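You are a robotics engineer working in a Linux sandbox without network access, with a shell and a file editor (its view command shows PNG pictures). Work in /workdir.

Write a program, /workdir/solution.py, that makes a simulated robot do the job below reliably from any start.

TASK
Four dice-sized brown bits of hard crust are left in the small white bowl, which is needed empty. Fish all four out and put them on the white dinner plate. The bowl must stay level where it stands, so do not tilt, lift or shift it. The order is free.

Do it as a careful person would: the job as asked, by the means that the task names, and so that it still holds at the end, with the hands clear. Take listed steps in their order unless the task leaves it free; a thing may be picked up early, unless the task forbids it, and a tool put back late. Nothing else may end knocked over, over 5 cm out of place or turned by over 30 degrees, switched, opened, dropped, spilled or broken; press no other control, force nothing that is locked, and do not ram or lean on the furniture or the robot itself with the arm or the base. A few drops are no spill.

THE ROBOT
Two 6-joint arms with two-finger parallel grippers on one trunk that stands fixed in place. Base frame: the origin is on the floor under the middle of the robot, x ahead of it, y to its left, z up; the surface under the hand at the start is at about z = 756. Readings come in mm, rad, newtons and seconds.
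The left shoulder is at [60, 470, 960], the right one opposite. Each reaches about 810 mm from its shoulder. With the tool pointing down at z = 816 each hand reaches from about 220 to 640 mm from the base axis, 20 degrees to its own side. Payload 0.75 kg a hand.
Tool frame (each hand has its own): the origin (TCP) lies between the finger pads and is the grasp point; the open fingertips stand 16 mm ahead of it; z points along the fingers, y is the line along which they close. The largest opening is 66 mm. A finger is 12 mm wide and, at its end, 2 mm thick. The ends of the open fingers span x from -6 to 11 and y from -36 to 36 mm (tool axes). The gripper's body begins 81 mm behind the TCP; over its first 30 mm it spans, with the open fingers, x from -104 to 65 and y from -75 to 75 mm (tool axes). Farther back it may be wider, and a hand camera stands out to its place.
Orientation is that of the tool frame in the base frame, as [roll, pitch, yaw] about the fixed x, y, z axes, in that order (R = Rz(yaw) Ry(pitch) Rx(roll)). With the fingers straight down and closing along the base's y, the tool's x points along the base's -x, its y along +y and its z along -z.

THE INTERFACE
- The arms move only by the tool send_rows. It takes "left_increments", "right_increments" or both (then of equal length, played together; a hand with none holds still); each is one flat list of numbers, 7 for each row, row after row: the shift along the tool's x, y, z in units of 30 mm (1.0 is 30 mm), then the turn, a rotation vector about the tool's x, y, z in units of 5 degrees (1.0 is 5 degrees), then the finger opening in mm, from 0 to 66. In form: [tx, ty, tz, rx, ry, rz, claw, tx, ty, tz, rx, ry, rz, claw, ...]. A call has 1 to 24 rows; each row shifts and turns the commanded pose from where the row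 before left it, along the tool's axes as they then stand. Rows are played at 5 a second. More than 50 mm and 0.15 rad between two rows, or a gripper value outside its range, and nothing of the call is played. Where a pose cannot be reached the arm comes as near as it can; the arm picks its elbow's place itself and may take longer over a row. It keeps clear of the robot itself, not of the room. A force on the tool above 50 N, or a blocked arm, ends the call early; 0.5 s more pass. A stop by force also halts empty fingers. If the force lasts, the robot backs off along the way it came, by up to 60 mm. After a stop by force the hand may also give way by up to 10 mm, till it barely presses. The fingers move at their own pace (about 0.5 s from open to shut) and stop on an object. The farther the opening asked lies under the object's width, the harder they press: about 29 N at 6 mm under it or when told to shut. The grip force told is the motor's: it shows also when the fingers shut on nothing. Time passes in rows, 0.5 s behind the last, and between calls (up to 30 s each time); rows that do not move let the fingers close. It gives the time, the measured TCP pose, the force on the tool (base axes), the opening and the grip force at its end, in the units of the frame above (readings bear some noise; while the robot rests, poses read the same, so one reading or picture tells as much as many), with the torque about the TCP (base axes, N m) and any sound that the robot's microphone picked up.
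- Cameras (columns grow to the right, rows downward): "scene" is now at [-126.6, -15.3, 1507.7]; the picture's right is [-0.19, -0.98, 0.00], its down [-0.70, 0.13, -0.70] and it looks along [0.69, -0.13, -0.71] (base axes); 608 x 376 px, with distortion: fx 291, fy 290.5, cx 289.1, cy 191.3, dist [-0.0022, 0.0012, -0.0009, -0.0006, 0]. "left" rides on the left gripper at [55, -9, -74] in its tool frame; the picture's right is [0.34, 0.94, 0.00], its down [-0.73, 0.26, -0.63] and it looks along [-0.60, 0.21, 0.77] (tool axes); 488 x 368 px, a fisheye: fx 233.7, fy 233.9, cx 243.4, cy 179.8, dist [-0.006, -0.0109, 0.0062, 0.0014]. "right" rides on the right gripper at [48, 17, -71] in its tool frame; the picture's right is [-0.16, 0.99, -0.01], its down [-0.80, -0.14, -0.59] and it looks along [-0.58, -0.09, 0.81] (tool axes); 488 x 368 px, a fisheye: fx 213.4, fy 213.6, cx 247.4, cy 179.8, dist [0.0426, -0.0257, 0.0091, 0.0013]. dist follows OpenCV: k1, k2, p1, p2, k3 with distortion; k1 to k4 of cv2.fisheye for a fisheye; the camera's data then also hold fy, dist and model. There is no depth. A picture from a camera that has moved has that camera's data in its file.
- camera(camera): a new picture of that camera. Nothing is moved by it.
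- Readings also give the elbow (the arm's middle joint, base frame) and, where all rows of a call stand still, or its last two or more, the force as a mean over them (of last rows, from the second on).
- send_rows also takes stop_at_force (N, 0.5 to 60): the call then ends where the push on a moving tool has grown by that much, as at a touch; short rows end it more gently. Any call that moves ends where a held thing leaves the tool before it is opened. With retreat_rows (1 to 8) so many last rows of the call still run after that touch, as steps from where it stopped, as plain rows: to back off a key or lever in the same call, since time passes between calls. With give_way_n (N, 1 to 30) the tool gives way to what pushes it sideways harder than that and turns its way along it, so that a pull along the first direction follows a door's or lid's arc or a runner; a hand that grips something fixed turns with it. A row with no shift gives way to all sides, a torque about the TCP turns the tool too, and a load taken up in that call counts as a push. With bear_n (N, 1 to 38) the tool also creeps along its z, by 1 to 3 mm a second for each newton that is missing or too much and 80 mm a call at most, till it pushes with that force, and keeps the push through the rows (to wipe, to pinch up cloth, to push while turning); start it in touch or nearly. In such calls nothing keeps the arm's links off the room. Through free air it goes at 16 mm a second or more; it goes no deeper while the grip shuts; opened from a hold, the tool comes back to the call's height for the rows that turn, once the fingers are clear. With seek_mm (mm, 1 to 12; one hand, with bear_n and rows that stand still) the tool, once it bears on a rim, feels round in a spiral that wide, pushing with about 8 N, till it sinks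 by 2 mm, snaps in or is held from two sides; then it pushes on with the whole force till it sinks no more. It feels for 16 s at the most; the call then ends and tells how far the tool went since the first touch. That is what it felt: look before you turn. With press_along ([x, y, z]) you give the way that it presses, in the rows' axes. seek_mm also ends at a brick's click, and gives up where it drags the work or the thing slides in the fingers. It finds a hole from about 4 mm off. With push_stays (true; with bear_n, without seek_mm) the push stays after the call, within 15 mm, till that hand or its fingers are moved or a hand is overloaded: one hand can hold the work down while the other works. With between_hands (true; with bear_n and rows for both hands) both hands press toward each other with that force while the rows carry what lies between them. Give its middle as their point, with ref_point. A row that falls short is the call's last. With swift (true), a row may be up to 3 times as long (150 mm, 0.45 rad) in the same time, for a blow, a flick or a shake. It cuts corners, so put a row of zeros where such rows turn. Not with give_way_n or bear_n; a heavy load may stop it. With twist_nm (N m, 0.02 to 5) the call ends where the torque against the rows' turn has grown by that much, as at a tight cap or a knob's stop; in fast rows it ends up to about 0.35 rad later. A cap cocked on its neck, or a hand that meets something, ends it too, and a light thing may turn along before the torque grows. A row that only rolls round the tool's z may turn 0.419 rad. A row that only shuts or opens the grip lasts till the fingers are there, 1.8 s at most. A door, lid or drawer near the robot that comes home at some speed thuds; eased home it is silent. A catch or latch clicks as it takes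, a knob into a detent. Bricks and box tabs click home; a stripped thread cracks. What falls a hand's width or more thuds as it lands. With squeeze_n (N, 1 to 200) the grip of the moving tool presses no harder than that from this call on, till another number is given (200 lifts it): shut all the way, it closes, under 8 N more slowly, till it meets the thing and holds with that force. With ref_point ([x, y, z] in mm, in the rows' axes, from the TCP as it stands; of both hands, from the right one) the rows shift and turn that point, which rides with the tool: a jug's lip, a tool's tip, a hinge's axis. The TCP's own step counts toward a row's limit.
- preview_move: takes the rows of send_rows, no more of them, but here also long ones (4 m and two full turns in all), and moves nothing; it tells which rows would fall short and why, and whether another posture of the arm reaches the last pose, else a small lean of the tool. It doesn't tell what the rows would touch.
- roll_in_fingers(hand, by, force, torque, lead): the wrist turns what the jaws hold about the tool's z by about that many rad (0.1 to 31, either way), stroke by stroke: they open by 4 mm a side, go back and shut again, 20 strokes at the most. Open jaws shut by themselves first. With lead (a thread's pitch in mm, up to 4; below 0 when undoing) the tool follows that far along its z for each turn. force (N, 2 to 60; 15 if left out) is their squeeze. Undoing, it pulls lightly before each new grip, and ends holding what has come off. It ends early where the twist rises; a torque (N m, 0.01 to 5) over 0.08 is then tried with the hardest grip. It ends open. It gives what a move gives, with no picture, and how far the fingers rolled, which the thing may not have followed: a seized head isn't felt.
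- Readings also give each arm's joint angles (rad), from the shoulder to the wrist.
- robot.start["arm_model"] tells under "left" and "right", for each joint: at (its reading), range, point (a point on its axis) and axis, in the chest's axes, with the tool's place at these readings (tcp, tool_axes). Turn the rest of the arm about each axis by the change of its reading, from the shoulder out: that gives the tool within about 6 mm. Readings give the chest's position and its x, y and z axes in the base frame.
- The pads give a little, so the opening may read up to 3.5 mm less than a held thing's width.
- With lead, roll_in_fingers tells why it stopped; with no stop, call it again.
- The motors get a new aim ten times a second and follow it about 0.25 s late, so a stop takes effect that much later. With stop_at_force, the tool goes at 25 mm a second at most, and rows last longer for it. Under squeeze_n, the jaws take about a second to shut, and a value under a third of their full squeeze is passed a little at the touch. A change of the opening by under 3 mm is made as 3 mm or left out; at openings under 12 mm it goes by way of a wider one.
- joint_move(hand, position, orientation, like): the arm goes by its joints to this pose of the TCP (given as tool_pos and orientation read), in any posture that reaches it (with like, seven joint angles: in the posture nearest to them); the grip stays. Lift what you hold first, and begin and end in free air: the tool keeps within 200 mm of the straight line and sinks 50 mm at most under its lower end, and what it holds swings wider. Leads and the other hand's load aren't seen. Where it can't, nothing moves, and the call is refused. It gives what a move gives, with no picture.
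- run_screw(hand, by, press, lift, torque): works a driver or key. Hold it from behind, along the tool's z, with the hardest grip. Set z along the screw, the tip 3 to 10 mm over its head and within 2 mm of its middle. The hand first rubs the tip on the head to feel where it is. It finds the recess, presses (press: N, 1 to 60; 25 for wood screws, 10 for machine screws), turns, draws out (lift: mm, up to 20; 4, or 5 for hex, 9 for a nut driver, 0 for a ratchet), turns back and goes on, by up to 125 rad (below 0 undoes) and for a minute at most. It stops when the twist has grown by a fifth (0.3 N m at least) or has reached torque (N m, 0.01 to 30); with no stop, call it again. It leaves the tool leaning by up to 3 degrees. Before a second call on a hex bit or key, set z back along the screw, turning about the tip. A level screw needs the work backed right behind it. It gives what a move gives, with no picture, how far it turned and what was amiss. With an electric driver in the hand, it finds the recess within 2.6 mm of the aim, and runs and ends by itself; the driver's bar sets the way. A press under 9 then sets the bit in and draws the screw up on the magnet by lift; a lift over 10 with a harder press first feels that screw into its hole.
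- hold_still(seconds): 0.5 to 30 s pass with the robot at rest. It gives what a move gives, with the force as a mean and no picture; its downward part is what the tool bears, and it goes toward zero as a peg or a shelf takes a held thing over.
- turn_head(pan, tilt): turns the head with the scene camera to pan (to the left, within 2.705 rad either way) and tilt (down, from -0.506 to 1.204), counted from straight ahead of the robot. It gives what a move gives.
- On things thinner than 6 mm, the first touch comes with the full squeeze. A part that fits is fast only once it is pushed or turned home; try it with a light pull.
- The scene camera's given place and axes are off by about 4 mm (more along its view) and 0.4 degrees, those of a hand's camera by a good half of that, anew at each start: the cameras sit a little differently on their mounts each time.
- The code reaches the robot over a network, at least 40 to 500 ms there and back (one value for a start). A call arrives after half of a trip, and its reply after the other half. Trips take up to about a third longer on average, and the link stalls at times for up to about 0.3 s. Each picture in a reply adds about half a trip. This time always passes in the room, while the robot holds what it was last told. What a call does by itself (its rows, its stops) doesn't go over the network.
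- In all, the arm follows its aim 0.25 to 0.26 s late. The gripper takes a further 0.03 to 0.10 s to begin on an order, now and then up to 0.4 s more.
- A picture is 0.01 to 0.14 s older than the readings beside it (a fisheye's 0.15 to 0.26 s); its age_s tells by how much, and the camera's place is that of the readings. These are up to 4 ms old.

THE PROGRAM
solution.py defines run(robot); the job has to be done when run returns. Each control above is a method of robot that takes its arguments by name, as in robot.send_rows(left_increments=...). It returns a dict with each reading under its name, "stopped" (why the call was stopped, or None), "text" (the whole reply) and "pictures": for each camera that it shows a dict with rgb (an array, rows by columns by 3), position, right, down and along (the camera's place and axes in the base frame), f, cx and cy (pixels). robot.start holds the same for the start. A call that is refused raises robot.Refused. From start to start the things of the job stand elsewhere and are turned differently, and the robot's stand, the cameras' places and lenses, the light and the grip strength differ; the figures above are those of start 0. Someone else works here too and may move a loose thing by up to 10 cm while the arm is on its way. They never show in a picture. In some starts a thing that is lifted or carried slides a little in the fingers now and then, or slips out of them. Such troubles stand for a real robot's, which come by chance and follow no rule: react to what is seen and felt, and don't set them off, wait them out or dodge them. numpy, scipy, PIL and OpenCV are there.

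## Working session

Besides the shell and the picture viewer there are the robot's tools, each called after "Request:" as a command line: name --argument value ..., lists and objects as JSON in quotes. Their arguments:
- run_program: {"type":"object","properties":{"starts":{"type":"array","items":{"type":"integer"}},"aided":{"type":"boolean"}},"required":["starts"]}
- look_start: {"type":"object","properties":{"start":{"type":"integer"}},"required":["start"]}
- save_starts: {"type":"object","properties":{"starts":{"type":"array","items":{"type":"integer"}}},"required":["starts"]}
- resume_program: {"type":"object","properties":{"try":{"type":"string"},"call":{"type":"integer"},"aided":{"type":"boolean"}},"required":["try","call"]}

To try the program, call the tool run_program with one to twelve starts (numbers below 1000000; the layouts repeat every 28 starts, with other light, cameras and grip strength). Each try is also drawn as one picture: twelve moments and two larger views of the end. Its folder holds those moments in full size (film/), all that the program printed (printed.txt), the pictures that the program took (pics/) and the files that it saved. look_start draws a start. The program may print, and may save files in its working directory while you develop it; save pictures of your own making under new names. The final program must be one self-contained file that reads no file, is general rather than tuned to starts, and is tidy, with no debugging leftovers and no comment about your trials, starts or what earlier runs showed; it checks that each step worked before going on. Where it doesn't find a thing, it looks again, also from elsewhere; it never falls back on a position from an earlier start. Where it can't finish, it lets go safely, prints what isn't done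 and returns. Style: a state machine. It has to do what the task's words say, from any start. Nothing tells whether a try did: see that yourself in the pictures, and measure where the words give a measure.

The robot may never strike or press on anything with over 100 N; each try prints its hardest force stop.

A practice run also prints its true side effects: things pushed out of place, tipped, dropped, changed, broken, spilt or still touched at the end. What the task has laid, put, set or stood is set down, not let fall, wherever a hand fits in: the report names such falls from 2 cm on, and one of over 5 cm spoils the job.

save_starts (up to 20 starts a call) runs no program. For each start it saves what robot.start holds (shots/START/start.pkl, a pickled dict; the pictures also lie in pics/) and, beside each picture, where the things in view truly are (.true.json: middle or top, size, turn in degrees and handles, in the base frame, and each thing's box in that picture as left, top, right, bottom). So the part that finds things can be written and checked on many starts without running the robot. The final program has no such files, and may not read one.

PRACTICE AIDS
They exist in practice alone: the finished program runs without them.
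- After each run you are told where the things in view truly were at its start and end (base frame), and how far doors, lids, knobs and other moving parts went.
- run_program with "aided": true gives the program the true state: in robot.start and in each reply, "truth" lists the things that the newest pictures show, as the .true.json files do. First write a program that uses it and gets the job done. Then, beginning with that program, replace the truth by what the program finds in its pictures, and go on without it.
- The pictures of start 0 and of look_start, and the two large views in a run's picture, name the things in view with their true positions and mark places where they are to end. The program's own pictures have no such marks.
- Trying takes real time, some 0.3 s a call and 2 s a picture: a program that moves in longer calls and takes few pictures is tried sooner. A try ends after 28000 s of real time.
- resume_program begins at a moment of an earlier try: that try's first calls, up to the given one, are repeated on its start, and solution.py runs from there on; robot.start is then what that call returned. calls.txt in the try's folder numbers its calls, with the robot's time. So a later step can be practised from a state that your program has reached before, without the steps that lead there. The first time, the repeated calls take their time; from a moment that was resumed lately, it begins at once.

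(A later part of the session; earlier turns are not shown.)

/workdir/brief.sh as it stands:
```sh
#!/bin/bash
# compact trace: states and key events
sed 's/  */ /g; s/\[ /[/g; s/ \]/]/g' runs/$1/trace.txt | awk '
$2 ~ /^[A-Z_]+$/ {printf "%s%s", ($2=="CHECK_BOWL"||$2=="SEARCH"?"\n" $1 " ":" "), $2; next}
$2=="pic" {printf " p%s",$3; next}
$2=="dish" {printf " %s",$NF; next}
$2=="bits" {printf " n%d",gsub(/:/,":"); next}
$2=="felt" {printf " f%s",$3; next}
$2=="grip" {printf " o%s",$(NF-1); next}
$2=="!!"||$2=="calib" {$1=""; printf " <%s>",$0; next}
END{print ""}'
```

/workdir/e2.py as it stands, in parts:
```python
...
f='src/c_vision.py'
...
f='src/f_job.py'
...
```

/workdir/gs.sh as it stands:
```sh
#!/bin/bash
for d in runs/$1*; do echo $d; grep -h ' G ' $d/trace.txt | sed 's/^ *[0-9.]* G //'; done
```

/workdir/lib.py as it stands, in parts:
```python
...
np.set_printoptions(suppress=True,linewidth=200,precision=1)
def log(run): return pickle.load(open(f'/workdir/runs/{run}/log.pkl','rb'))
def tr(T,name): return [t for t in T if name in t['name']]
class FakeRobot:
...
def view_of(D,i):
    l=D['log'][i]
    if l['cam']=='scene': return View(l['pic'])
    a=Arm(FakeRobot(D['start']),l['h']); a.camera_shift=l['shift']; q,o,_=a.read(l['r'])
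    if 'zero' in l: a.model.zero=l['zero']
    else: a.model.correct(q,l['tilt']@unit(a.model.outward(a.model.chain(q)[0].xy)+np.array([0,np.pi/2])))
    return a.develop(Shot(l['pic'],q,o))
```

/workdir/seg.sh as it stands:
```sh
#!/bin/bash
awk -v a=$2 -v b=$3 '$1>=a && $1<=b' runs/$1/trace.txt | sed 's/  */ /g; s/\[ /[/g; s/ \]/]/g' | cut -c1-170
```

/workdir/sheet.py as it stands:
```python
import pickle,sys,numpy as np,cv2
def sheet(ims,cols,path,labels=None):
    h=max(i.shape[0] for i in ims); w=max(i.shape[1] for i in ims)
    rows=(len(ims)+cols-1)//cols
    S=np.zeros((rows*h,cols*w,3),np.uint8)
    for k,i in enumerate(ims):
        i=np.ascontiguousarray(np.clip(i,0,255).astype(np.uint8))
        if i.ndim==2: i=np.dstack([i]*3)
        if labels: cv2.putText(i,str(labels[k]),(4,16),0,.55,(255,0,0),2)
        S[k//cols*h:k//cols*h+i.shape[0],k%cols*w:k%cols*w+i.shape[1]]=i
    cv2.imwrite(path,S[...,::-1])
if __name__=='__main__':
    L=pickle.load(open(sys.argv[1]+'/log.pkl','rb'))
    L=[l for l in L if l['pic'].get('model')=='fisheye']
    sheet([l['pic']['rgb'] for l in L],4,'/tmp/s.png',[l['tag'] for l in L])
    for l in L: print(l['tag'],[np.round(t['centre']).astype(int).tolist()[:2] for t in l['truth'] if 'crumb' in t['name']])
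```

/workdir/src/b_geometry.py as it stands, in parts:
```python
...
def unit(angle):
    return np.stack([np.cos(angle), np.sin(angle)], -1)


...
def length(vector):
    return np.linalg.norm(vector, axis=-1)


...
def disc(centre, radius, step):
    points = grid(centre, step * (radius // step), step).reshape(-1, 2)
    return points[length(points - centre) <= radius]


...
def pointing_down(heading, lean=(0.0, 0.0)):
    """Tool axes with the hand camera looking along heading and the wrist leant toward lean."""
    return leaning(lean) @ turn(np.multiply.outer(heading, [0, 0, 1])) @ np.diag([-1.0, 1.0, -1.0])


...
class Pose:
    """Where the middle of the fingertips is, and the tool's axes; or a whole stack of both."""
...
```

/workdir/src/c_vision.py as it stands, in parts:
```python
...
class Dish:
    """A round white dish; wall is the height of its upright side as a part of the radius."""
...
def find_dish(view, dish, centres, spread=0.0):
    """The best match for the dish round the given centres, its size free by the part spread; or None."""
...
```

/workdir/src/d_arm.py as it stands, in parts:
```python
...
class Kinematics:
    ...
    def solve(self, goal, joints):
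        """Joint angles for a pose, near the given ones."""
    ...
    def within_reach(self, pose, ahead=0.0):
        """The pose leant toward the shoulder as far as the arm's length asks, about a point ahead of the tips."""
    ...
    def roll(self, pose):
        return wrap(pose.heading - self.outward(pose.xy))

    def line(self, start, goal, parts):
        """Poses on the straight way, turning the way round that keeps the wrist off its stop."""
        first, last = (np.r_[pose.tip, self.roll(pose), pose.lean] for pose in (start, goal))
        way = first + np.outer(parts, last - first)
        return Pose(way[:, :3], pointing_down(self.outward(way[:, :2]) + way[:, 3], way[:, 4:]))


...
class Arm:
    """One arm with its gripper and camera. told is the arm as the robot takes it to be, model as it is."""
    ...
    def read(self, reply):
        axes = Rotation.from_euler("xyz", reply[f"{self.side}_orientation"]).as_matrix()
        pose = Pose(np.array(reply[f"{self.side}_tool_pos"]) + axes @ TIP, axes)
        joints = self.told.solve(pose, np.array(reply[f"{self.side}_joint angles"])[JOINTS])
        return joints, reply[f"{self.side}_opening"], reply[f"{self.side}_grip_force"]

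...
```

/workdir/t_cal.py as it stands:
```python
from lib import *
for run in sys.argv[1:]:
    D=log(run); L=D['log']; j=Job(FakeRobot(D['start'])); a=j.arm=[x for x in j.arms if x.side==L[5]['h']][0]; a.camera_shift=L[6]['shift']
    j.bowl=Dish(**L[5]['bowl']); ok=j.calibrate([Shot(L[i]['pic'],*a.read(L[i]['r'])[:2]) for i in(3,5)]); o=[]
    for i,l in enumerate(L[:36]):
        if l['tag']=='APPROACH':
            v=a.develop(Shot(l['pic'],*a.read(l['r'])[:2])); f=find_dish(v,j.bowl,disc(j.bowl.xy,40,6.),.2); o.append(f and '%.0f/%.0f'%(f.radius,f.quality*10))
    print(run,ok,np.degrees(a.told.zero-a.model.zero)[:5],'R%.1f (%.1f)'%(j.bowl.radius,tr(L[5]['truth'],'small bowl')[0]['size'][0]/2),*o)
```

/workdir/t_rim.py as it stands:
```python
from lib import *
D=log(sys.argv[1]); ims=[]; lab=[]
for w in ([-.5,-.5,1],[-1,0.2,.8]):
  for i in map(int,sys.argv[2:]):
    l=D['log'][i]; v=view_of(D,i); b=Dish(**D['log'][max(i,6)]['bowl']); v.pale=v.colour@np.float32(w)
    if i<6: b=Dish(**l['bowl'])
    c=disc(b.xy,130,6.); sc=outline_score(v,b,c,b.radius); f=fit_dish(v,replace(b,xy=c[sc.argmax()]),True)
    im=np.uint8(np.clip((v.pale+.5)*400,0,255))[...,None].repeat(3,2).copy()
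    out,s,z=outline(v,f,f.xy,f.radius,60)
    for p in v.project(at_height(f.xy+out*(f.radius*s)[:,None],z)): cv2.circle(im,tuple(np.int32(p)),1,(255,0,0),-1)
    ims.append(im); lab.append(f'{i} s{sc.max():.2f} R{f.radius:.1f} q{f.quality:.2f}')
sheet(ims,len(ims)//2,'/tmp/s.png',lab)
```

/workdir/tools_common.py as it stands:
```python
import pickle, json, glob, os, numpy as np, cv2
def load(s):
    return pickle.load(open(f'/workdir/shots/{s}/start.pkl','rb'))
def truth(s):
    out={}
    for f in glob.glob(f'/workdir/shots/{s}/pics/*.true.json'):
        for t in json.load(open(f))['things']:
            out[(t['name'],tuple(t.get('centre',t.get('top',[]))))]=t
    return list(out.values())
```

```bash
cd /workdir && ./brief.sh 025_start13 | cut -c1-420; python t_cal.py 025_start13 025_start12 025_start5 025_start8 024_start9 024_start10; ./seg.sh 025_start13 0 30 | grep -v plan | head -40; python t_rim.py 025_start13 3 5 6
```

```text
 LOCATE p0 q0.86 q0.70 SURVEY p1 o0.0 p2 p3 q1.00 o65.5 p4 p5 q1.00 q0.49 q1.00 q0.69 q1.00 q0.82 q1.00 q0.87 q1.00 q0.87 < calib True [-1.6 -1.2 2.7 5.4 -3.5 0.] [-0.4 1. -0.5] [391. 23.6] R 77.0 rim 814.0 floor 756.6>
14.9 CHECK_BOWL p6 q1.00 n4 APPROACH p7 q0.97 n3 ALIGN o0.0 p8 n3 RAKE f8.9 G
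39.2 CHECK_BOWL p9 q1.00 n4 APPROACH p10 q0.86 n4 ALIGN o25.2 p11 n2 DESCEND f11.0 n2 o13.3 GRASP o9.4 LIFT G CARRY p12 q1.00 SET_DOWN p13 f4.5 o17.1 CHECK_PLATE p14 q1.00 n1
96.7 CHECK_BOWL p15 q1.00 n3 APPROACH p16 q0.99 n3 ALIGN o0.0 p17 n2 RAKE f6.6 G
118.3 CHECK_BOWL p18 q1.00 n3 APPROACH p19 q1.00 n3 ALIGN o0.0 p20 n2 RAKE f6.0 G
140.0 CHECK_BOWL p21 q1.00 n3 APPROACH p22 q1.00 n3 ALIGN o24.8 p23 n2 DESCEND f5.6 n2 o12.9 GRASP o9.4 LIFT G CARRY p24 q0.98 SET_DOWN p25 f4.6 o14.7 CHECK_PLATE p26 q1.00 n2
189.6 CHECK_BOWL p27 q1.00 n2 APPROACH p28 q0.98 n2 ALIGN o0.0 p29 n2 RAKE f2.6 G
217.2 CHECK_BOWL p30 q1.00 n2 APPROACH p31 q0.93 n2 ALIGN o0.0 p32 n2 RAKE f1.6 G
240.8 CHECK_BOWL p33 q1.00 n2 APPROACH p34 q0.99 n2 ALIGN o24.1 p35 n1 DESCEND f1.8 n1 o13.3 GRASP o10.8 LIFT G CARRY p36 q1.00 SET_DOWN p37 f3.3 o19.2 CHECK_PLATE p38 q1.00 n3
303.0 CHECK_BOWL p39 q1.00 n1 APPROACH p40 q1.00 n1 ALIGN o22.0 p41 n1 DESCEND f1.1 n1 o14.3 GRASP o10.8 LIFT G CARRY RECOVER CARRY p42 q1.00 SET_DOWN p43 f1.1 o17.1 CHECK_PLATE p44 q1.00 n4
373.2 CHECK_BOWL p45 q1.00 n0 CHECK_PLATE p46 q1.00 n4 WITHDRAW
 0.0 LOCATE
 0.0 pic 0 scene
 0.0 dish [414.2 18.1] R75.6 q0.86
 0.0 dish [626.2 150.7] R93.4 q0.70
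 0.0 SURVEY
 2.7 move [324.3 -134.6 1040.] h0 l[0.5 0.7] err [-1. -0.6 -2.4] F [-9.8, -12.1, -10.2] o 66.1
 5.3 move [290. -350. 1045.] h23 l[0. 0.] err [-2. 1.6 0.6] F [12.5, 7.0, 5.7] o 66.1
 5.3 pic 1 scene
 6.8 grip [316.1 154.8 1001.] [-2.4, 2.9, -2.2] None [] o 0.0 25.8
 7.7 move [316.1 154.8 1030.] h0 l[0.3 -0.5] err [0.3 0.2 2.1] F [0.1, 0.4, -8.7] o 0.0
 10.9 move [414.2 18.1 1030.] h-52 l[-15. -0.] err [-0.2 1. -1.6] F [-18.2, 24.7, -12.3] o 0.0
 10.9 pic 2 scene
 10.9 pic 3 left
 10.9 dish [402.9 48.2] R76.0 q1.00
 12.3 grip [414. 19.2 1028.4] [-9.5, 12.5, -5.7] ([409, 12, 774], -149.0, 0, 18) [[389.0, 20.0]] o 65.5 0.1
 14.9 move [393.7 60. 859.3] h-52 l[-14.6 0.2] err [-1.1 -0.7 0.6] F [1.8, -3.3, 6.3] o 65.5
 14.9 pic 4 scene
 14.9 pic 5 left
 14.9 dish [402.6 47.8] R76.1 q1.00
 14.9 dish [394.1 29.9] R72.5 q0.49
 14.9 dish [384.7 14.5] R79.1 q1.00
 14.9 dish [394.4 12.6] R81.8 q0.69
 14.9 dish [400.6 10.2] R76.9 q1.00
 14.9 dish [396.6 16.5] R78.7 q0.82
 14.9 dish [395.3 23.7] R75.6 q1.00
 14.9 dish [391.4 24.9] R74.5 q0.87
 14.9 dish [389.3 26.2] R76.5 q1.00
 14.9 dish [391. 23.6] R75.9 q0.87
 14.9 calib True [-1.6 -1.2 2.7 5.4 -3.5 0.] [-0.4 1. -0.5] [391. 23.6] R 77.0 rim 814.0 floor 756.6
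 14.9 CHECK_BOWL
 17.5 move [394.1 20.3 925.1] h-48 l[-0.1 0.] err [0.9 -2.8 0.7] F [-10.9, 18.8, -3.8] o 65.5
 17.5 pic 6 left
 17.5 dish [392.2 21.] R76.5 q1.00
 17.5 bits [380.1 -10.7]:169 [411. 12.6]:124 [363.4 26.]:160 [405.5 49.7]:168
 17.5 APPROACH
 21.3 move [426.5 7.5 895.8] h-108 l[0. -14.3] err [-0.1 -0.2 1.] F [18.6, -26.6, 1.1] o 65.5
 22.7 move [426.5 7.5 836.] h-108 l[0. -14.3] err [-2. 1. 1.5] F [2.8, -4.4, 5.9] o 65.5
 22.7 pic 7 left
 22.7 dish [391.9 23.5] R78.7 q0.97
 22.7 bits [413.4 16.]:130 [364.8 28.5]:156 [407.6 53.1]:192Traceback (most recent call last):
  File "/workdir/t_cal.py", line 8, in <module>
    print(run,ok,np.degrees(a.told.zero-a.model.zero)[:5],'R%.1f (%.1f)'%(j.bowl.radius,tr(L[5]['truth'],'small bowl')[0]['size'][0]/2),*o)
                                                                                        ~~~~~~~~~~~~~~~~~~~~~~~~~~~~~~^^^
IndexError: list index out of range
```

View /tmp/s.png

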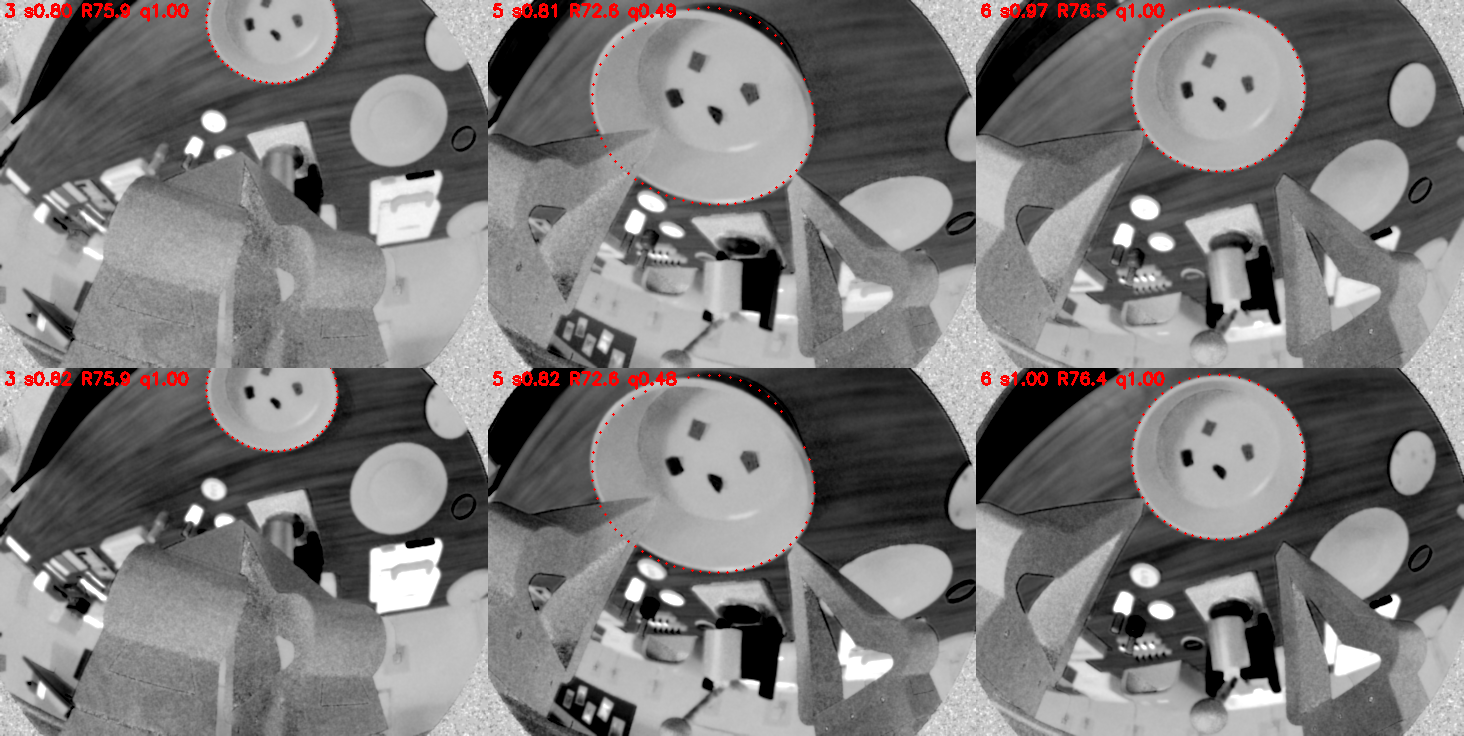

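```bash
cd /workdir && cat > t_wall.py <<'E'
from lib import *
import os
R=[]
for run in sorted(os.listdir('runs')):
    if run[:3]<'023' or not os.path.exists(f'runs/{run}/log.pkl'): continue
    D=log(run); L=D['log']; o=[]
    for i,l in enumerate(L):
        if l['tag'] in('APPROACH','CHECK_BOWL'):
            v=view_of(D,i); b=Dish(**l['bowl']); out=length(v.position[:2]-b.xy)-b.radius
            if out<8: continue
            fs=[find_dish(v,replace(b,wall=w),disc(b.xy,40,6.),.13) for w in(.8,0)]
            q=[f.quality if f else 0 for f in fs]; R.append([out,*q,*[f.radius-b.radius if f else np.nan for f in fs]])
R=np.array(R)
for a,b in((8,15),(15,25),(25,35),(35,50),(50,200)):
    m=(R[:,0]>=a)&(R[:,0]<b)
    if m.any(): print(a,b,m.sum(),(R[m,1:3].mean(0)*100),R[m,1:3].min(0)*100,np.nanmean(R[m,3:],0),np.nanstd(R[m,3:],0))
E
python t_wall.py; cat bowlmoves.py; python bowlmoves.py 2>&1 | tail -30 | cut -c1-200
```

```text
from lib import *
for run in sys.argv[1:]:
  last=None; out=[]
  for i,l in enumerate(log(run)['log']):
    b=tr(l['truth'],'small bowl')
    if b and (b[0]['centre'],b[0]['yaw'])!=last: last=(b[0]['centre'],b[0]['yaw']); out.append(f"p{i}{l['tag'][:5]}:{int(last[0][0])},{int(last[0][1])}")
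  print(run,*out)Traceback (most recent call last):
  File "/workdir/t_wall.py", line 15, in <module>
    m=(R[:,0]>=a)&(R[:,0]<b)
       ~^^^^^
IndexError: too many indices for array: array is 1-dimensional, but 2 were indexed
```

```bash
cd /workdir && for d in runs/02[2345]*; do echo $d $(grep -h 'calib' $d/trace.txt | sed 's/.*calib//; s/  */ /g') $(grep -h ' felt' $d/trace.txt | awk '{print $3}' | head -12); done; python bowlmoves.py $(ls runs | grep -E '^0(1[1-9]|2)' | while read r; do [ -f runs/$r/log.pkl ] && echo $r; done) 2>&1 | cut -c1-130 | tail -40
```

```text
runs/022_start10 True [-2.9 1.8] [-2. 1.3 -1.9] [424.9 44. ] R 69.7 rim 822.6 floor 771.3 -0.2 -0.2 -0.3 0.1 -0.1 0.3 0.1 0.1
runs/023_start11 True [-0.7 3.3] [-2.3 1.7 -2.3] [369.7 115.6] R 69.4 rim 817.2 floor 766.1 2.6 -3.1 -4.8 -2.5 -1.5 -4.2 -0.1 -4.4 1.7
runs/023_start5 True [-0.9 -9.4] [0.8 2.5 0.2] [346. 161.3] R 69.2 rim 829.0 floor 778.0 -0.9 1.2 -5.1 3.5 6.5 0.4 9.8
runs/023_start6 True [2.5 2.6] [-0.8 0.2 -0.6] [402.8 116.8] R 71.4 rim 801.8 floor 749.0 6.1 3.9 2.6 6.7 2.3 4.3 4.1
runs/023_start7 True [-0.5 0.4] [-0.6 -2.8 0. ] [314.7 116.4] R 67.4 rim 812.6 floor 763.1 -2.3 -2.0 -1.7 4.0 3.0 -1.6 1.1
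runs/023_start8 True [-1.6 -0.5] [1.5 1.9 0.5] [458.6 128.5] R 69.3 rim 820.3 floor 769.3 2.1 2.3 0.1 2.4 2.3 1.7 1.7 0.8 1.2 1.0 0.5 0.8
runs/023_start9 True [1. 4.3] [-1.5 1.4 -1.3] [408.5 738.1] R 68.5 rim 813.5 floor 763.1 -1.1 3.4 2.1 4.5 2.2 3.0 3.6
runs/024_start10 True [-0.5 -0.9 1.7 1.4 -2.2 0. ] [-1.9 0.8 -1.6] [415.9 61.7] R 70.2 rim 820.5 floor 768.7 0.8 1.7 -0.2 5.0 0.7 0.1 2.5 0.9 1.1 1.1
runs/024_start5 True [ 2.8 -0.5 1. -6.2 -1.2 0. ] [1.2 2.4 0.5] [339.2 154.8] R 69.8 rim 825.7 floor 774.3 2.6 5.2 -0.4 -0.0 3.6 -0.8 -0.5 2.8 1.9 0.2 -1.4
runs/024_start8 True [ 0.2 -0.7 1.3 -0.4 -1.6 0. ] [1.3 2.5 0.2] [458.6 128.6] R 69.4 rim 819.5 floor 768.5 3.2 4.2 1.5 4.4 2.4 3.4 0.4 0.4 0.6 3.7
runs/024_start9 True [-1.6 0.5 -0.6 3.7 1. 0. ] [-1.5 1.4 -1.3] [408. 739.9] R 68.6 rim 813.4 floor 762.9 0.1 0.2 0.0 1.2 -0.5 -0.0 7.8 1.4 -0.1 2.0
runs/025_start12 True [-0.2 0.2 -0.3 0.4 0.4 0. ] [ 1.7 -0.5 1.1] [ 331. -222.1] R 71.5 rim 816.8 floor 763.9 -2.2 -1.6 1.5 -1.4 -1.0 2.2 -0.9 -1.6 -2.1 -1.8 5.0
runs/025_start13 True [-1.6 -1.2 2.7 5.4 -3.5 0. ] [-0.4 1. -0.5] [391. 23.6] R 77.0 rim 814.0 floor 756.6 8.9 11.0 4.5 6.6 6.0 5.6 4.6 2.6 1.6 1.8 3.3 1.1
runs/025_start5 True [ 2.8 -0.6 1.1 -6.2 -1.3 0. ] [1.2 2.4 0.5] [339.8 154.6] R 69.8 rim 825.6 floor 774.1 2.8 2.5 -0.2 0.6 1.2 -0.2 2.0 0.7 -0.3 0.8 2.3
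runs/025_start8 True [ 0.1 -0.7 1.3 -0.3 -1.6 0. ] [1.5 1.9 0.5] [458. 128.1] R 69.5 rim 819.2 floor 768.0 3.4 5.2 4.4 4.5 2.0 2.9 0.7 1.1 2.7 4.5 0.3 0.2
011_start1 p0LOCAT:404,589 p9CARRY:403,589 p15CARRY:403,590 p33CARRY:403,590 p39CHECK:404,590 p42CHECK:434,588 p45CARRY:435,589
011_start10 p0LOCAT:414,58 p9CARRY:414,57 p15CHECK:414,58 p18CHECK:415,56 p24CHECK:417,53 p45CHECK:419,50 p48CHECK:416,50 p51CHECK
011_start2 p0LOCAT:320,-124 p9CARRY:319,-124 p15CARRY:320,-123 p24CARRY:320,-125 p30CARRY:317,-126
015_start2 p0LOCAT:320,-124 p8CHECK:321,-124 p9CHECK:323,-124
016_start1 p0LOCAT:404,589 p9CARRY:402,589 p15CARRY:400,591 p21CARRY:400,592 p30CARRY:399,592
016_start10 p0LOCAT:414,58 p9CHECK:414,57 p12CHECK:415,55 p15CHECK:415,55 p18CHECK:416,54 p21CHECK:392,47 p24CHECK:393,46 p27CHECK
016_start3 p0LOCAT:397,-708 p12CHECK:402,-711 p15CHECK:405,-711 p18CARRY:404,-713 p25CARRY:403,-712 p31CARRY:406,-712 p37CARRY:404
020_start10 p0LOCAT:414,58 p9CARRY:415,57 p15CHECK:415,56 p18CHECK:415,56 p24CARRY:416,56 p30CHECK:416,55 p33CHECK:418,56 p36CARRY
020_start3 p0LOCAT:397,-708 p9CARRY:402,-708 p15CARRY:402,-705 p21CARRY:402,-709 p27CARRY:399,-709
020_start4 p0LOCAT:370,-83 p9CARRY:373,-82 p15CARRY:374,-80 p21CARRY:375,-81 p27CHECK:380,-77
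021_start10 p0LOCAT:414,58 p9CARRY:414,57 p15CARRY:419,53 p21CHECK:419,51 p24CHECK:422,48 p27CHECK:419,48 p30CHECK:418,49 p33CHECK
021_start4 p0LOCAT:370,-83 p9CHECK:371,-84 p12CARRY:371,-72 p18CARRY:371,-71 p24CHECK:372,-70 p27CHECK:377,-69 p30CARRY:374,-68 p3
022_start10 p0LOCAT:422,43 p9CHECK:423,42 p12CHECK:420,40 p15CHECK:420,39 p18CHECK:420,38 p21CHECK:422,36 p24CHECK:423,35 p27CHECK
023_start11 p0LOCAT:372,114 p9CHECK:375,117 p12CARRY:378,114 p18CARRY:378,115 p30CARRY:378,114
023_start5 p0LOCAT:345,154 p9CARRY:343,156 p15CARRY:345,153 p21CARRY:343,153
023_start6 p0LOCAT:402,125 p21CARRY:403,124 p27CARRY:404,123
023_start7 p0LOCAT:315,115 p9CARRY:315,114 p15CARRY:313,116 p21CARRY:313,118 p26CARRY:312,118
023_start8 p0LOCAT:454,127 p9CARRY:451,128 p15CARRY:453,127 p24CARRY:450,124 p30CHECK:450,123 p33CHECK:450,122 p36CHECK:453,118 p3
023_start9 p0LOCAT:411,738 p9CARRY:410,738 p17CARRY:414,737 p23CARRY:413,738 p29CHECK:417,743
024_start10 p0LOCAT:414,58 p9CARRY:415,57 p18CARRY:418,59 p27CARRY:418,52 p33CHECK:419,53 p37CHECK:418,53
024_start5 p0LOCAT:345,154 p9CHECK:346,155 p21CARRY:349,155 p27CHECK:362,148 p30CARRY:361,149
024_start8 p0LOCAT:454,127 p15CARRY:457,126 p21CARRY:459,127 p27CHECK:464,120 p30CHECK:467,119 p33CARRY:467,117
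024_start9 p0LOCAT:411,738 p9CARRY:410,738 p15CARRY:411,738 p21CHECK:414,739 p24CARRY:416,740 p30CHECK:415,740
025_start12 p0LOCAT:330,-221 p9CHECK:332,-219 p12CARRY:331,-218 p18CARRY:332,-220 p24CARRY:332,-219 p30CHECK:330,-219 p36CARRY:331
025_start13 p2SURVE:389,20 p9CHECK:386,18 p15CHECK:387,15 p18CHECK:398,11 p27CHECK:400,10 p30CHECK:398,10 p33CHECK:394,3 p36CARRY:
025_start5 p0LOCAT:345,154 p9CHECK:343,157 p12CARRY:343,158 p18CHECK:344,158 p21CARRY:343,159 p30CARRY:345,158 p36CARRY:346,156
025_start8 p0LOCAT:454,127 p9CHECK:456,126 p12CHECK:457,126 p15CARRY:452,127 p21CARRY:453,127 p30CARRY:453,127 p39CHECK:455,126 p4
```

```bash
cd /workdir && grep -n -B7 -A8 'RECOVER' runs/025_start13/trace.txt | sed 's/  */ /g' | cut -c1-170; ./gs.sh 025 | cut -c1-210
```

```text
501- 336.3 g [390.9 -20.5 769.2] [-4.0, 5.5, -7.4] ([394, -31, 776], 135.0, 0, 21) [[396.0, -5.0]] o 9.8 12.9
502- 337.1 g [391.4 -21.1 770.4] [12.7, -19.6, -6.5] ([395, -32, 777], 135.0, 0, 21) [[396.0, -5.0]] o 9.8 12.6
503- 338.1 move [391.4 -21.1 778.1] h-42 l[-5. 2.9] err [-0.6 1. -4.3] F [-0.7, 1.7, -8.3] o 9.8
504- 340.0 move [390.8 -20.1 836. ] h-42 l[-4.7 2.9] err [-0.5 1. -3.8] F [-1.6, 2.7, -8.7] o 9.8
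505- 340.0 G 316s l-6,3 w13/23 R6 c21x12 a-25 r27 $2 f+1 e2,0(4) ^+1.9 >+2.0 o14.3 v-0.2 >-0.1 o10.8 g3(1) ^+2.5 o9.8 g13(1) =9.8 ok B4
506- 340.0 CARRY
507- 341.5 move [390.3 -19.1 894.1] h-42 l[-5. 3.] err [ 1.7 -0.5 -1.2] F [-1.3, 2.8, -8.9] o 9.8
508: 341.5 RECOVER
509- 342.3 move [392. -19.6 902.9] h-42 l[-6.1 2.9] err [ 0.2 -0.4 0.2] F [18.9, -30.0, 2.4] o 9.8
510- 342.3 CARRY
511- 350.6 move [491.5 85.7 869.5] h128 l[19.7 7.8] err [-1.7 1.6 0.9] F [16.1, -15.9, -1.9] o 9.8
512- 352.7 move [628.8 132.6 836. ] h128 l[19.7 7.8] err [-1.3 -0.3 -1.8] F [-28.5, 17.2, -0.1] o 9.8
513- 352.7 pic 42 left
514- 352.7 dish [606.3 154.2] R94.0 q1.00
515- 352.7 SET_DOWN
516- 354.5 move [630.3 136.2 794.4] h128 l[18.7 7.4] err [ 0.5 -1.5 3. ] F [-4.5, 2.0, 5.6] o 9.8
runs/025_start12
27s l0,14 w14/0 R9 c17x11 a22 r25 $0 f-2 e-0,-1(1) ^+2.2(1) z+5.1 F-7 r11 =0.0 raked B3
54s l-11,0 w12/25 R5 c21x13 a-15 r22 $1 f-2 e-0,0 ^+1.2(1) >+1.6 o14.0 v-0.3 >-0.0 o11.8 g2 t3(1) ^+5.3 o10.6 g11 =10.6 ok B1
115s l0,0 w10/23 R9 c17x11 a-18 r9 $0 f-1 e1,0 ^+1.9(1) >+1.9 o12.9 v+0.1 >-0.0 o9.8 g6(1) ^+2.8 o9.8 g6(1) =9.5 ok B2
178s l17,0 w13/26 R6 c22x12 a-16 r38 $1 f+2 e1,1 ^+1.7 >+2.4 o14.0 v-3.2 >+0.1 o10.4 g5(1) ^+4.3 o10.4 g5 =10.4 ok B1
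240s l20,0 w13/26 R7 c18x12 a10 r37 $2 f-2 e1,-1 ^+1.3(1) >+1.8 o14.0 v-0.2(1) >+0.1 o10.9 g2(2) =5.6 FAIL B2
277s l6,-20 w17/0 R3 c18x12 a76 r39 $5 f-2 e-1,0(1) ^+1.6(1) z+7.1 F-10 r14 =0.0 raked B0
307s l0,0 w12/25 R10 c18x12 a-2 r16 $0 f-2 e0,1(1) ^+2.8 >+3.9 o13.7 v-0.1 >-0.0 o10.6 g5(1) ^+3.3 o8.7 g16(1) =8.7 ok B1
runs/025_start13
27s l0,-14 w19/0 R10 c18x12 a41 r25 $0 f+9 e2,3(6) ^+1.1(3) z+0.3 F-8 r6(5) =0.0 raked B4
50s l0,0 w12/25 R18 c18x12 a-19 r8 $0 f+11 e-0,3(5) ^+3.7(2) >+3.5 o13.3 v-0.3(2) >-0.0 o9.4 g12(2) ^+3.8 o9.4 g12 =9.4 ok B3
108s l-3,14 w18/0 R8 c17x12 a-56 r29 $0 f+7 e1,1(2) ^+1.0 z+1.8 F-6 r17(10) =0.0 raked B12
127s l-3,9 w17/0 R12 c17x12 a-54 r19 $0 f+6 e-0,0 ^+4.0 z+5.2 F-5 r10 =0.0 raked B0
150s l0,0 w12/25 R15 c17x12 a-6 r11 $0 f+6 e1,0(1) ^+3.6 >+2.1 o12.9 v-0.3 >+0.1 o9.4 g13 ^+5.7 o7.0 g28(1) =7.0 ok B2
202s l0,-14 w13/0 R8 c21x12 a5 r34 $0 f+3 e0,-0(2) ^+2.3(1) z+8.4 F-6 r25 =0.0 raked B2
226s l3,14 w14/0 R8 c20x12 a-21 r35 $0 f+2 e0,-1 ^+1.9(1) z+7.5 F-5 r22(9) =0.0(1) raked B8
249s l9,0 w11/24 R4 c20x12 a-2 r27 $0 f+2 e-0,1(3) ^+3.0 >+3.0 o13.3 v-0.2(1) >-0.1 o10.8 g5(1) ^+4.8 o10.8 g6 =11.2 ok B4
316s l-6,3 w13/23 R6 c21x12 a-25 r27 $2 f+1 e2,0(4) ^+1.9 >+2.0 o14.3 v-0.2 >-0.1 o10.8 g3(1) ^+2.5 o9.8 g13(1) =9.8 ok B4
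runs/025_start5
29s l0,-14 w14/0 R11 c17x11 a45 r20 $0 f+3 e0,-0(1) ^+0.9(2) z+4.2 F-9 r9 =0.0 raked B4
56s l0,0 w10/23 R12 c17x11 a-15 r9 $0 f+3 e1,-0(1) ^+3.2 >+3.3 o12.5 v+0.0 >-0.1 o10.4 g5(1) ^+4.9 o10.4 g4(1) =10.4 ok B1
116s l0,23 w12/0 R5 c18x12 a2 r37 $1 f+1 e-1,-0(1) ^+0.7 z+6.6 F-5 r13 =0.0 raked B1
139s l0,0 w11/24 R6 c18x12 a-2 r14 $0 f+1 e-0,-1 ^+2.6(1) >+2.6 o13.5 v-0.2 >+0.0 o11.2 g2(1) ^+2.7 o9.6 g11(1) =9.6 ok B1
197s l0,23 w18/0 R5 c24x13 a-27 r39 $4 f+2 e0,-1 ^+0.8 z+4.7 F-8 r4 =0.0 raked B0
219s l0,0 w12/25 R14 c24x13 a-7 r3 $0 f+1 e-2,-0(1) ^+2.8(2) >+3.0 o13.3 v+0.1 >-0.1 o11.7 g4 ^+3.8 o11.4 g4(1) =11.4 ok B2
272s l14,3 w14/24 R5 c21x12 a8 r27 $3 f+1 e0,0(1) ^+2.3(1) >+2.1 o15.3 v-0.2 >-0.1 o10.7 g6(2) ^+3.0 o10.7 g6 =10.7 ok B2
runs/025_start8
25s l-3,14 w23/0 R7 c24x13 a77 r20 $0 f+3 e2,-1(2) ^+0.9(1) z+2.1 F-7 r9(1) =0.0 raked B2
48s l3,-20 w19/0 R6 c20x12 a-42 r29 $1 f+5 e1,1(2) ^+1.8 z+7.4 F-7 r16(1) =0.0 raked B1
68s l-3,0 w18/31 R8 c24x13 a27 r9 $5 f+4 e0,0(1) ^+1.0(1) >+2.1 o19.0 v-0.5 >-0.0 o11.7 g5(4) ^+4.0 o11.4 g5 =11.4 ok B5
118s l-3,-3 w14/24 R5 c20x12 a-7 r17 $2 f+2 e1,-0(1) ^+2.7(1) >+2.5 o14.8 v-0.5 >-0.2 o9.6 g24(1) ^+2.5 o10.4 g6 =10.4 ok B1
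170s l0,23 w13/0 R8 c18x12 a-52 r34 $0 f+1 e-1,1(1) ^+1.3(1) z+5.7 F-7 r14(1) =0.0 raked B0
193s l0,0 w10/23 R5 c18x12 a-18 r15 $0 f+1 e0,0 ^+1.6 >+1.5 o13.0 v-0.3(1) >-0.1 o9.6 g11 t3 ^+4.7 o9.4 g11(1) =9.4 ok B0
252s l0,-23 w14/0 R6 c19x13 a16 r34 $0 f+4 e0,-0 ^+3.1 z+6.3 F-6 r34 =0.0 raked B0
273s l0,-23 w14/0 R5 c19x13 a16 r35 $7 f+0 e-0,0 ^+1.4 z+4.4 F-6 r11(2) =0.0 raked B2
296s l0,0 w12/25 R9 c19x13 a4 r12 $0 f+0 e-1,-1(1) ^+3.5 >+3.1 o13.8 v+0.2 >-0.1 o11.7 g4 =3.9(6) FAIL B7
326s l6,0 w14/27 R5 c19x13 a-8 r17 $7 f+0 e1,-1(1) ^+2.6(1) >+2.0 o16.1 v-0.1 >+0.0 o11.7 g4 ^+2.7 o9.9 g1 =3.1(1) FAIL B1
359s l6,0 w18/31 R6 c19x13 a-79 r19 $9 f+2 e1,0 ^+2.6 >+3.0 o19.0 v-1.6 >+0.0 o17.4 g5 ^+3.0 o17.2 g5 =17.2 ok B0
```

```bash
cd /workdir && cat > /tmp/t.py <<'E'
import sys; sys.path.insert(0,'/workdir')
from lib import *
D=log('025_start13'); l=D['log'][41]; a=Arm(FakeRobot(D['start']),'left'); a.model.zero=l['zero']; m=a.model
print(m.limits.T*100)
def pose(t,h,le):
    h=np.radians(h); return Pose(np.array(t,float),pointing_down(h,np.radians(le)@unit(h+np.array([0,np.pi/2]))))
s=pose([390.3,-19.1,894.1],-42,[-5,3]); q=m.solve(s,a.read(l['r'])[0])
for g in (pose([628.8,132.6,894],128,[19.7,7.8]),pose([491.5,85.7,894],128,[19.7,7.8])):
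    g=m.within_reach(g); j=q; print(m.roll(s),m.roll(g),np.degrees(g.lean))
    for p in m.line(s,g,np.linspace(0,1,12)):
        try: j=m.solve(m.within_reach(p),j); print(j*100)
        except Interrupted: print('fail')
E
python /tmp/t.py
```

```text
[[-305.4 -181.5   34.  -305.4 -183.3 -305.4]
 [ 305.4  122.2  310.7  305.4  219.9  305.4]]
0.24378718269471644 2.769454664157746 [-20.7  12.2]
[ 99.2  92.4  58.9  -6.3 156.9  23. ]
[ 95.3  89.2  65.1  -7.6 151.3  46.3]
[ 91.3  86.8  69.8  -8.8 146.3  69.7]
[ 87.3  85.1  73.4  -9.8 141.7  93. ]
[ 83.3  83.9  76.  -10.5 137.4 116.3]
[ 79.3  83.3  77.7 -11.1 133.4 139.5]
[ 75.3  83.2  78.5 -11.4 129.7 162.7]
[ 71.4  83.6  78.4 -11.5 126.3 185.7]
[ 67.5  84.6  77.3 -11.3 123.3 208.6]
[ 63.7  86.2  75.2 -10.9 120.7 231.5]
[ 59.9  88.4  71.8 -10.3 118.7 254.2]
[ 56.2  91.5  67.   -9.5 117.3 276.8]
0.24378718269471644 2.9616267171555 [-18.3  10.7]
[ 99.2  92.4  58.9  -6.3 156.9  23. ]
[ 97.4  87.2  68.9  -7.7 149.9  48.1]
[ 95.6  82.8  77.3  -9.1 143.7  73.3]
[ 93.8  78.9  84.8 -10.4 137.9  98.6]
[ 91.9  75.4  91.5 -11.7 132.3 124. ]
[ 90.   72.2  97.7 -13.  126.9 149.5]
[ 88.2  69.3 103.3 -14.2 121.8 175.1]
[ 86.3  66.7 108.5 -15.4 116.7 200.8]
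[ 84.3  64.4 113.2 -16.5 111.9 226.5]
[ 82.4  62.3 117.6 -17.6 107.1 252.2]
[ 80.5  60.5 121.5 -18.6 102.4 278. ]
[ 78.5  58.9 125.  -19.6  97.9 303.8]
```

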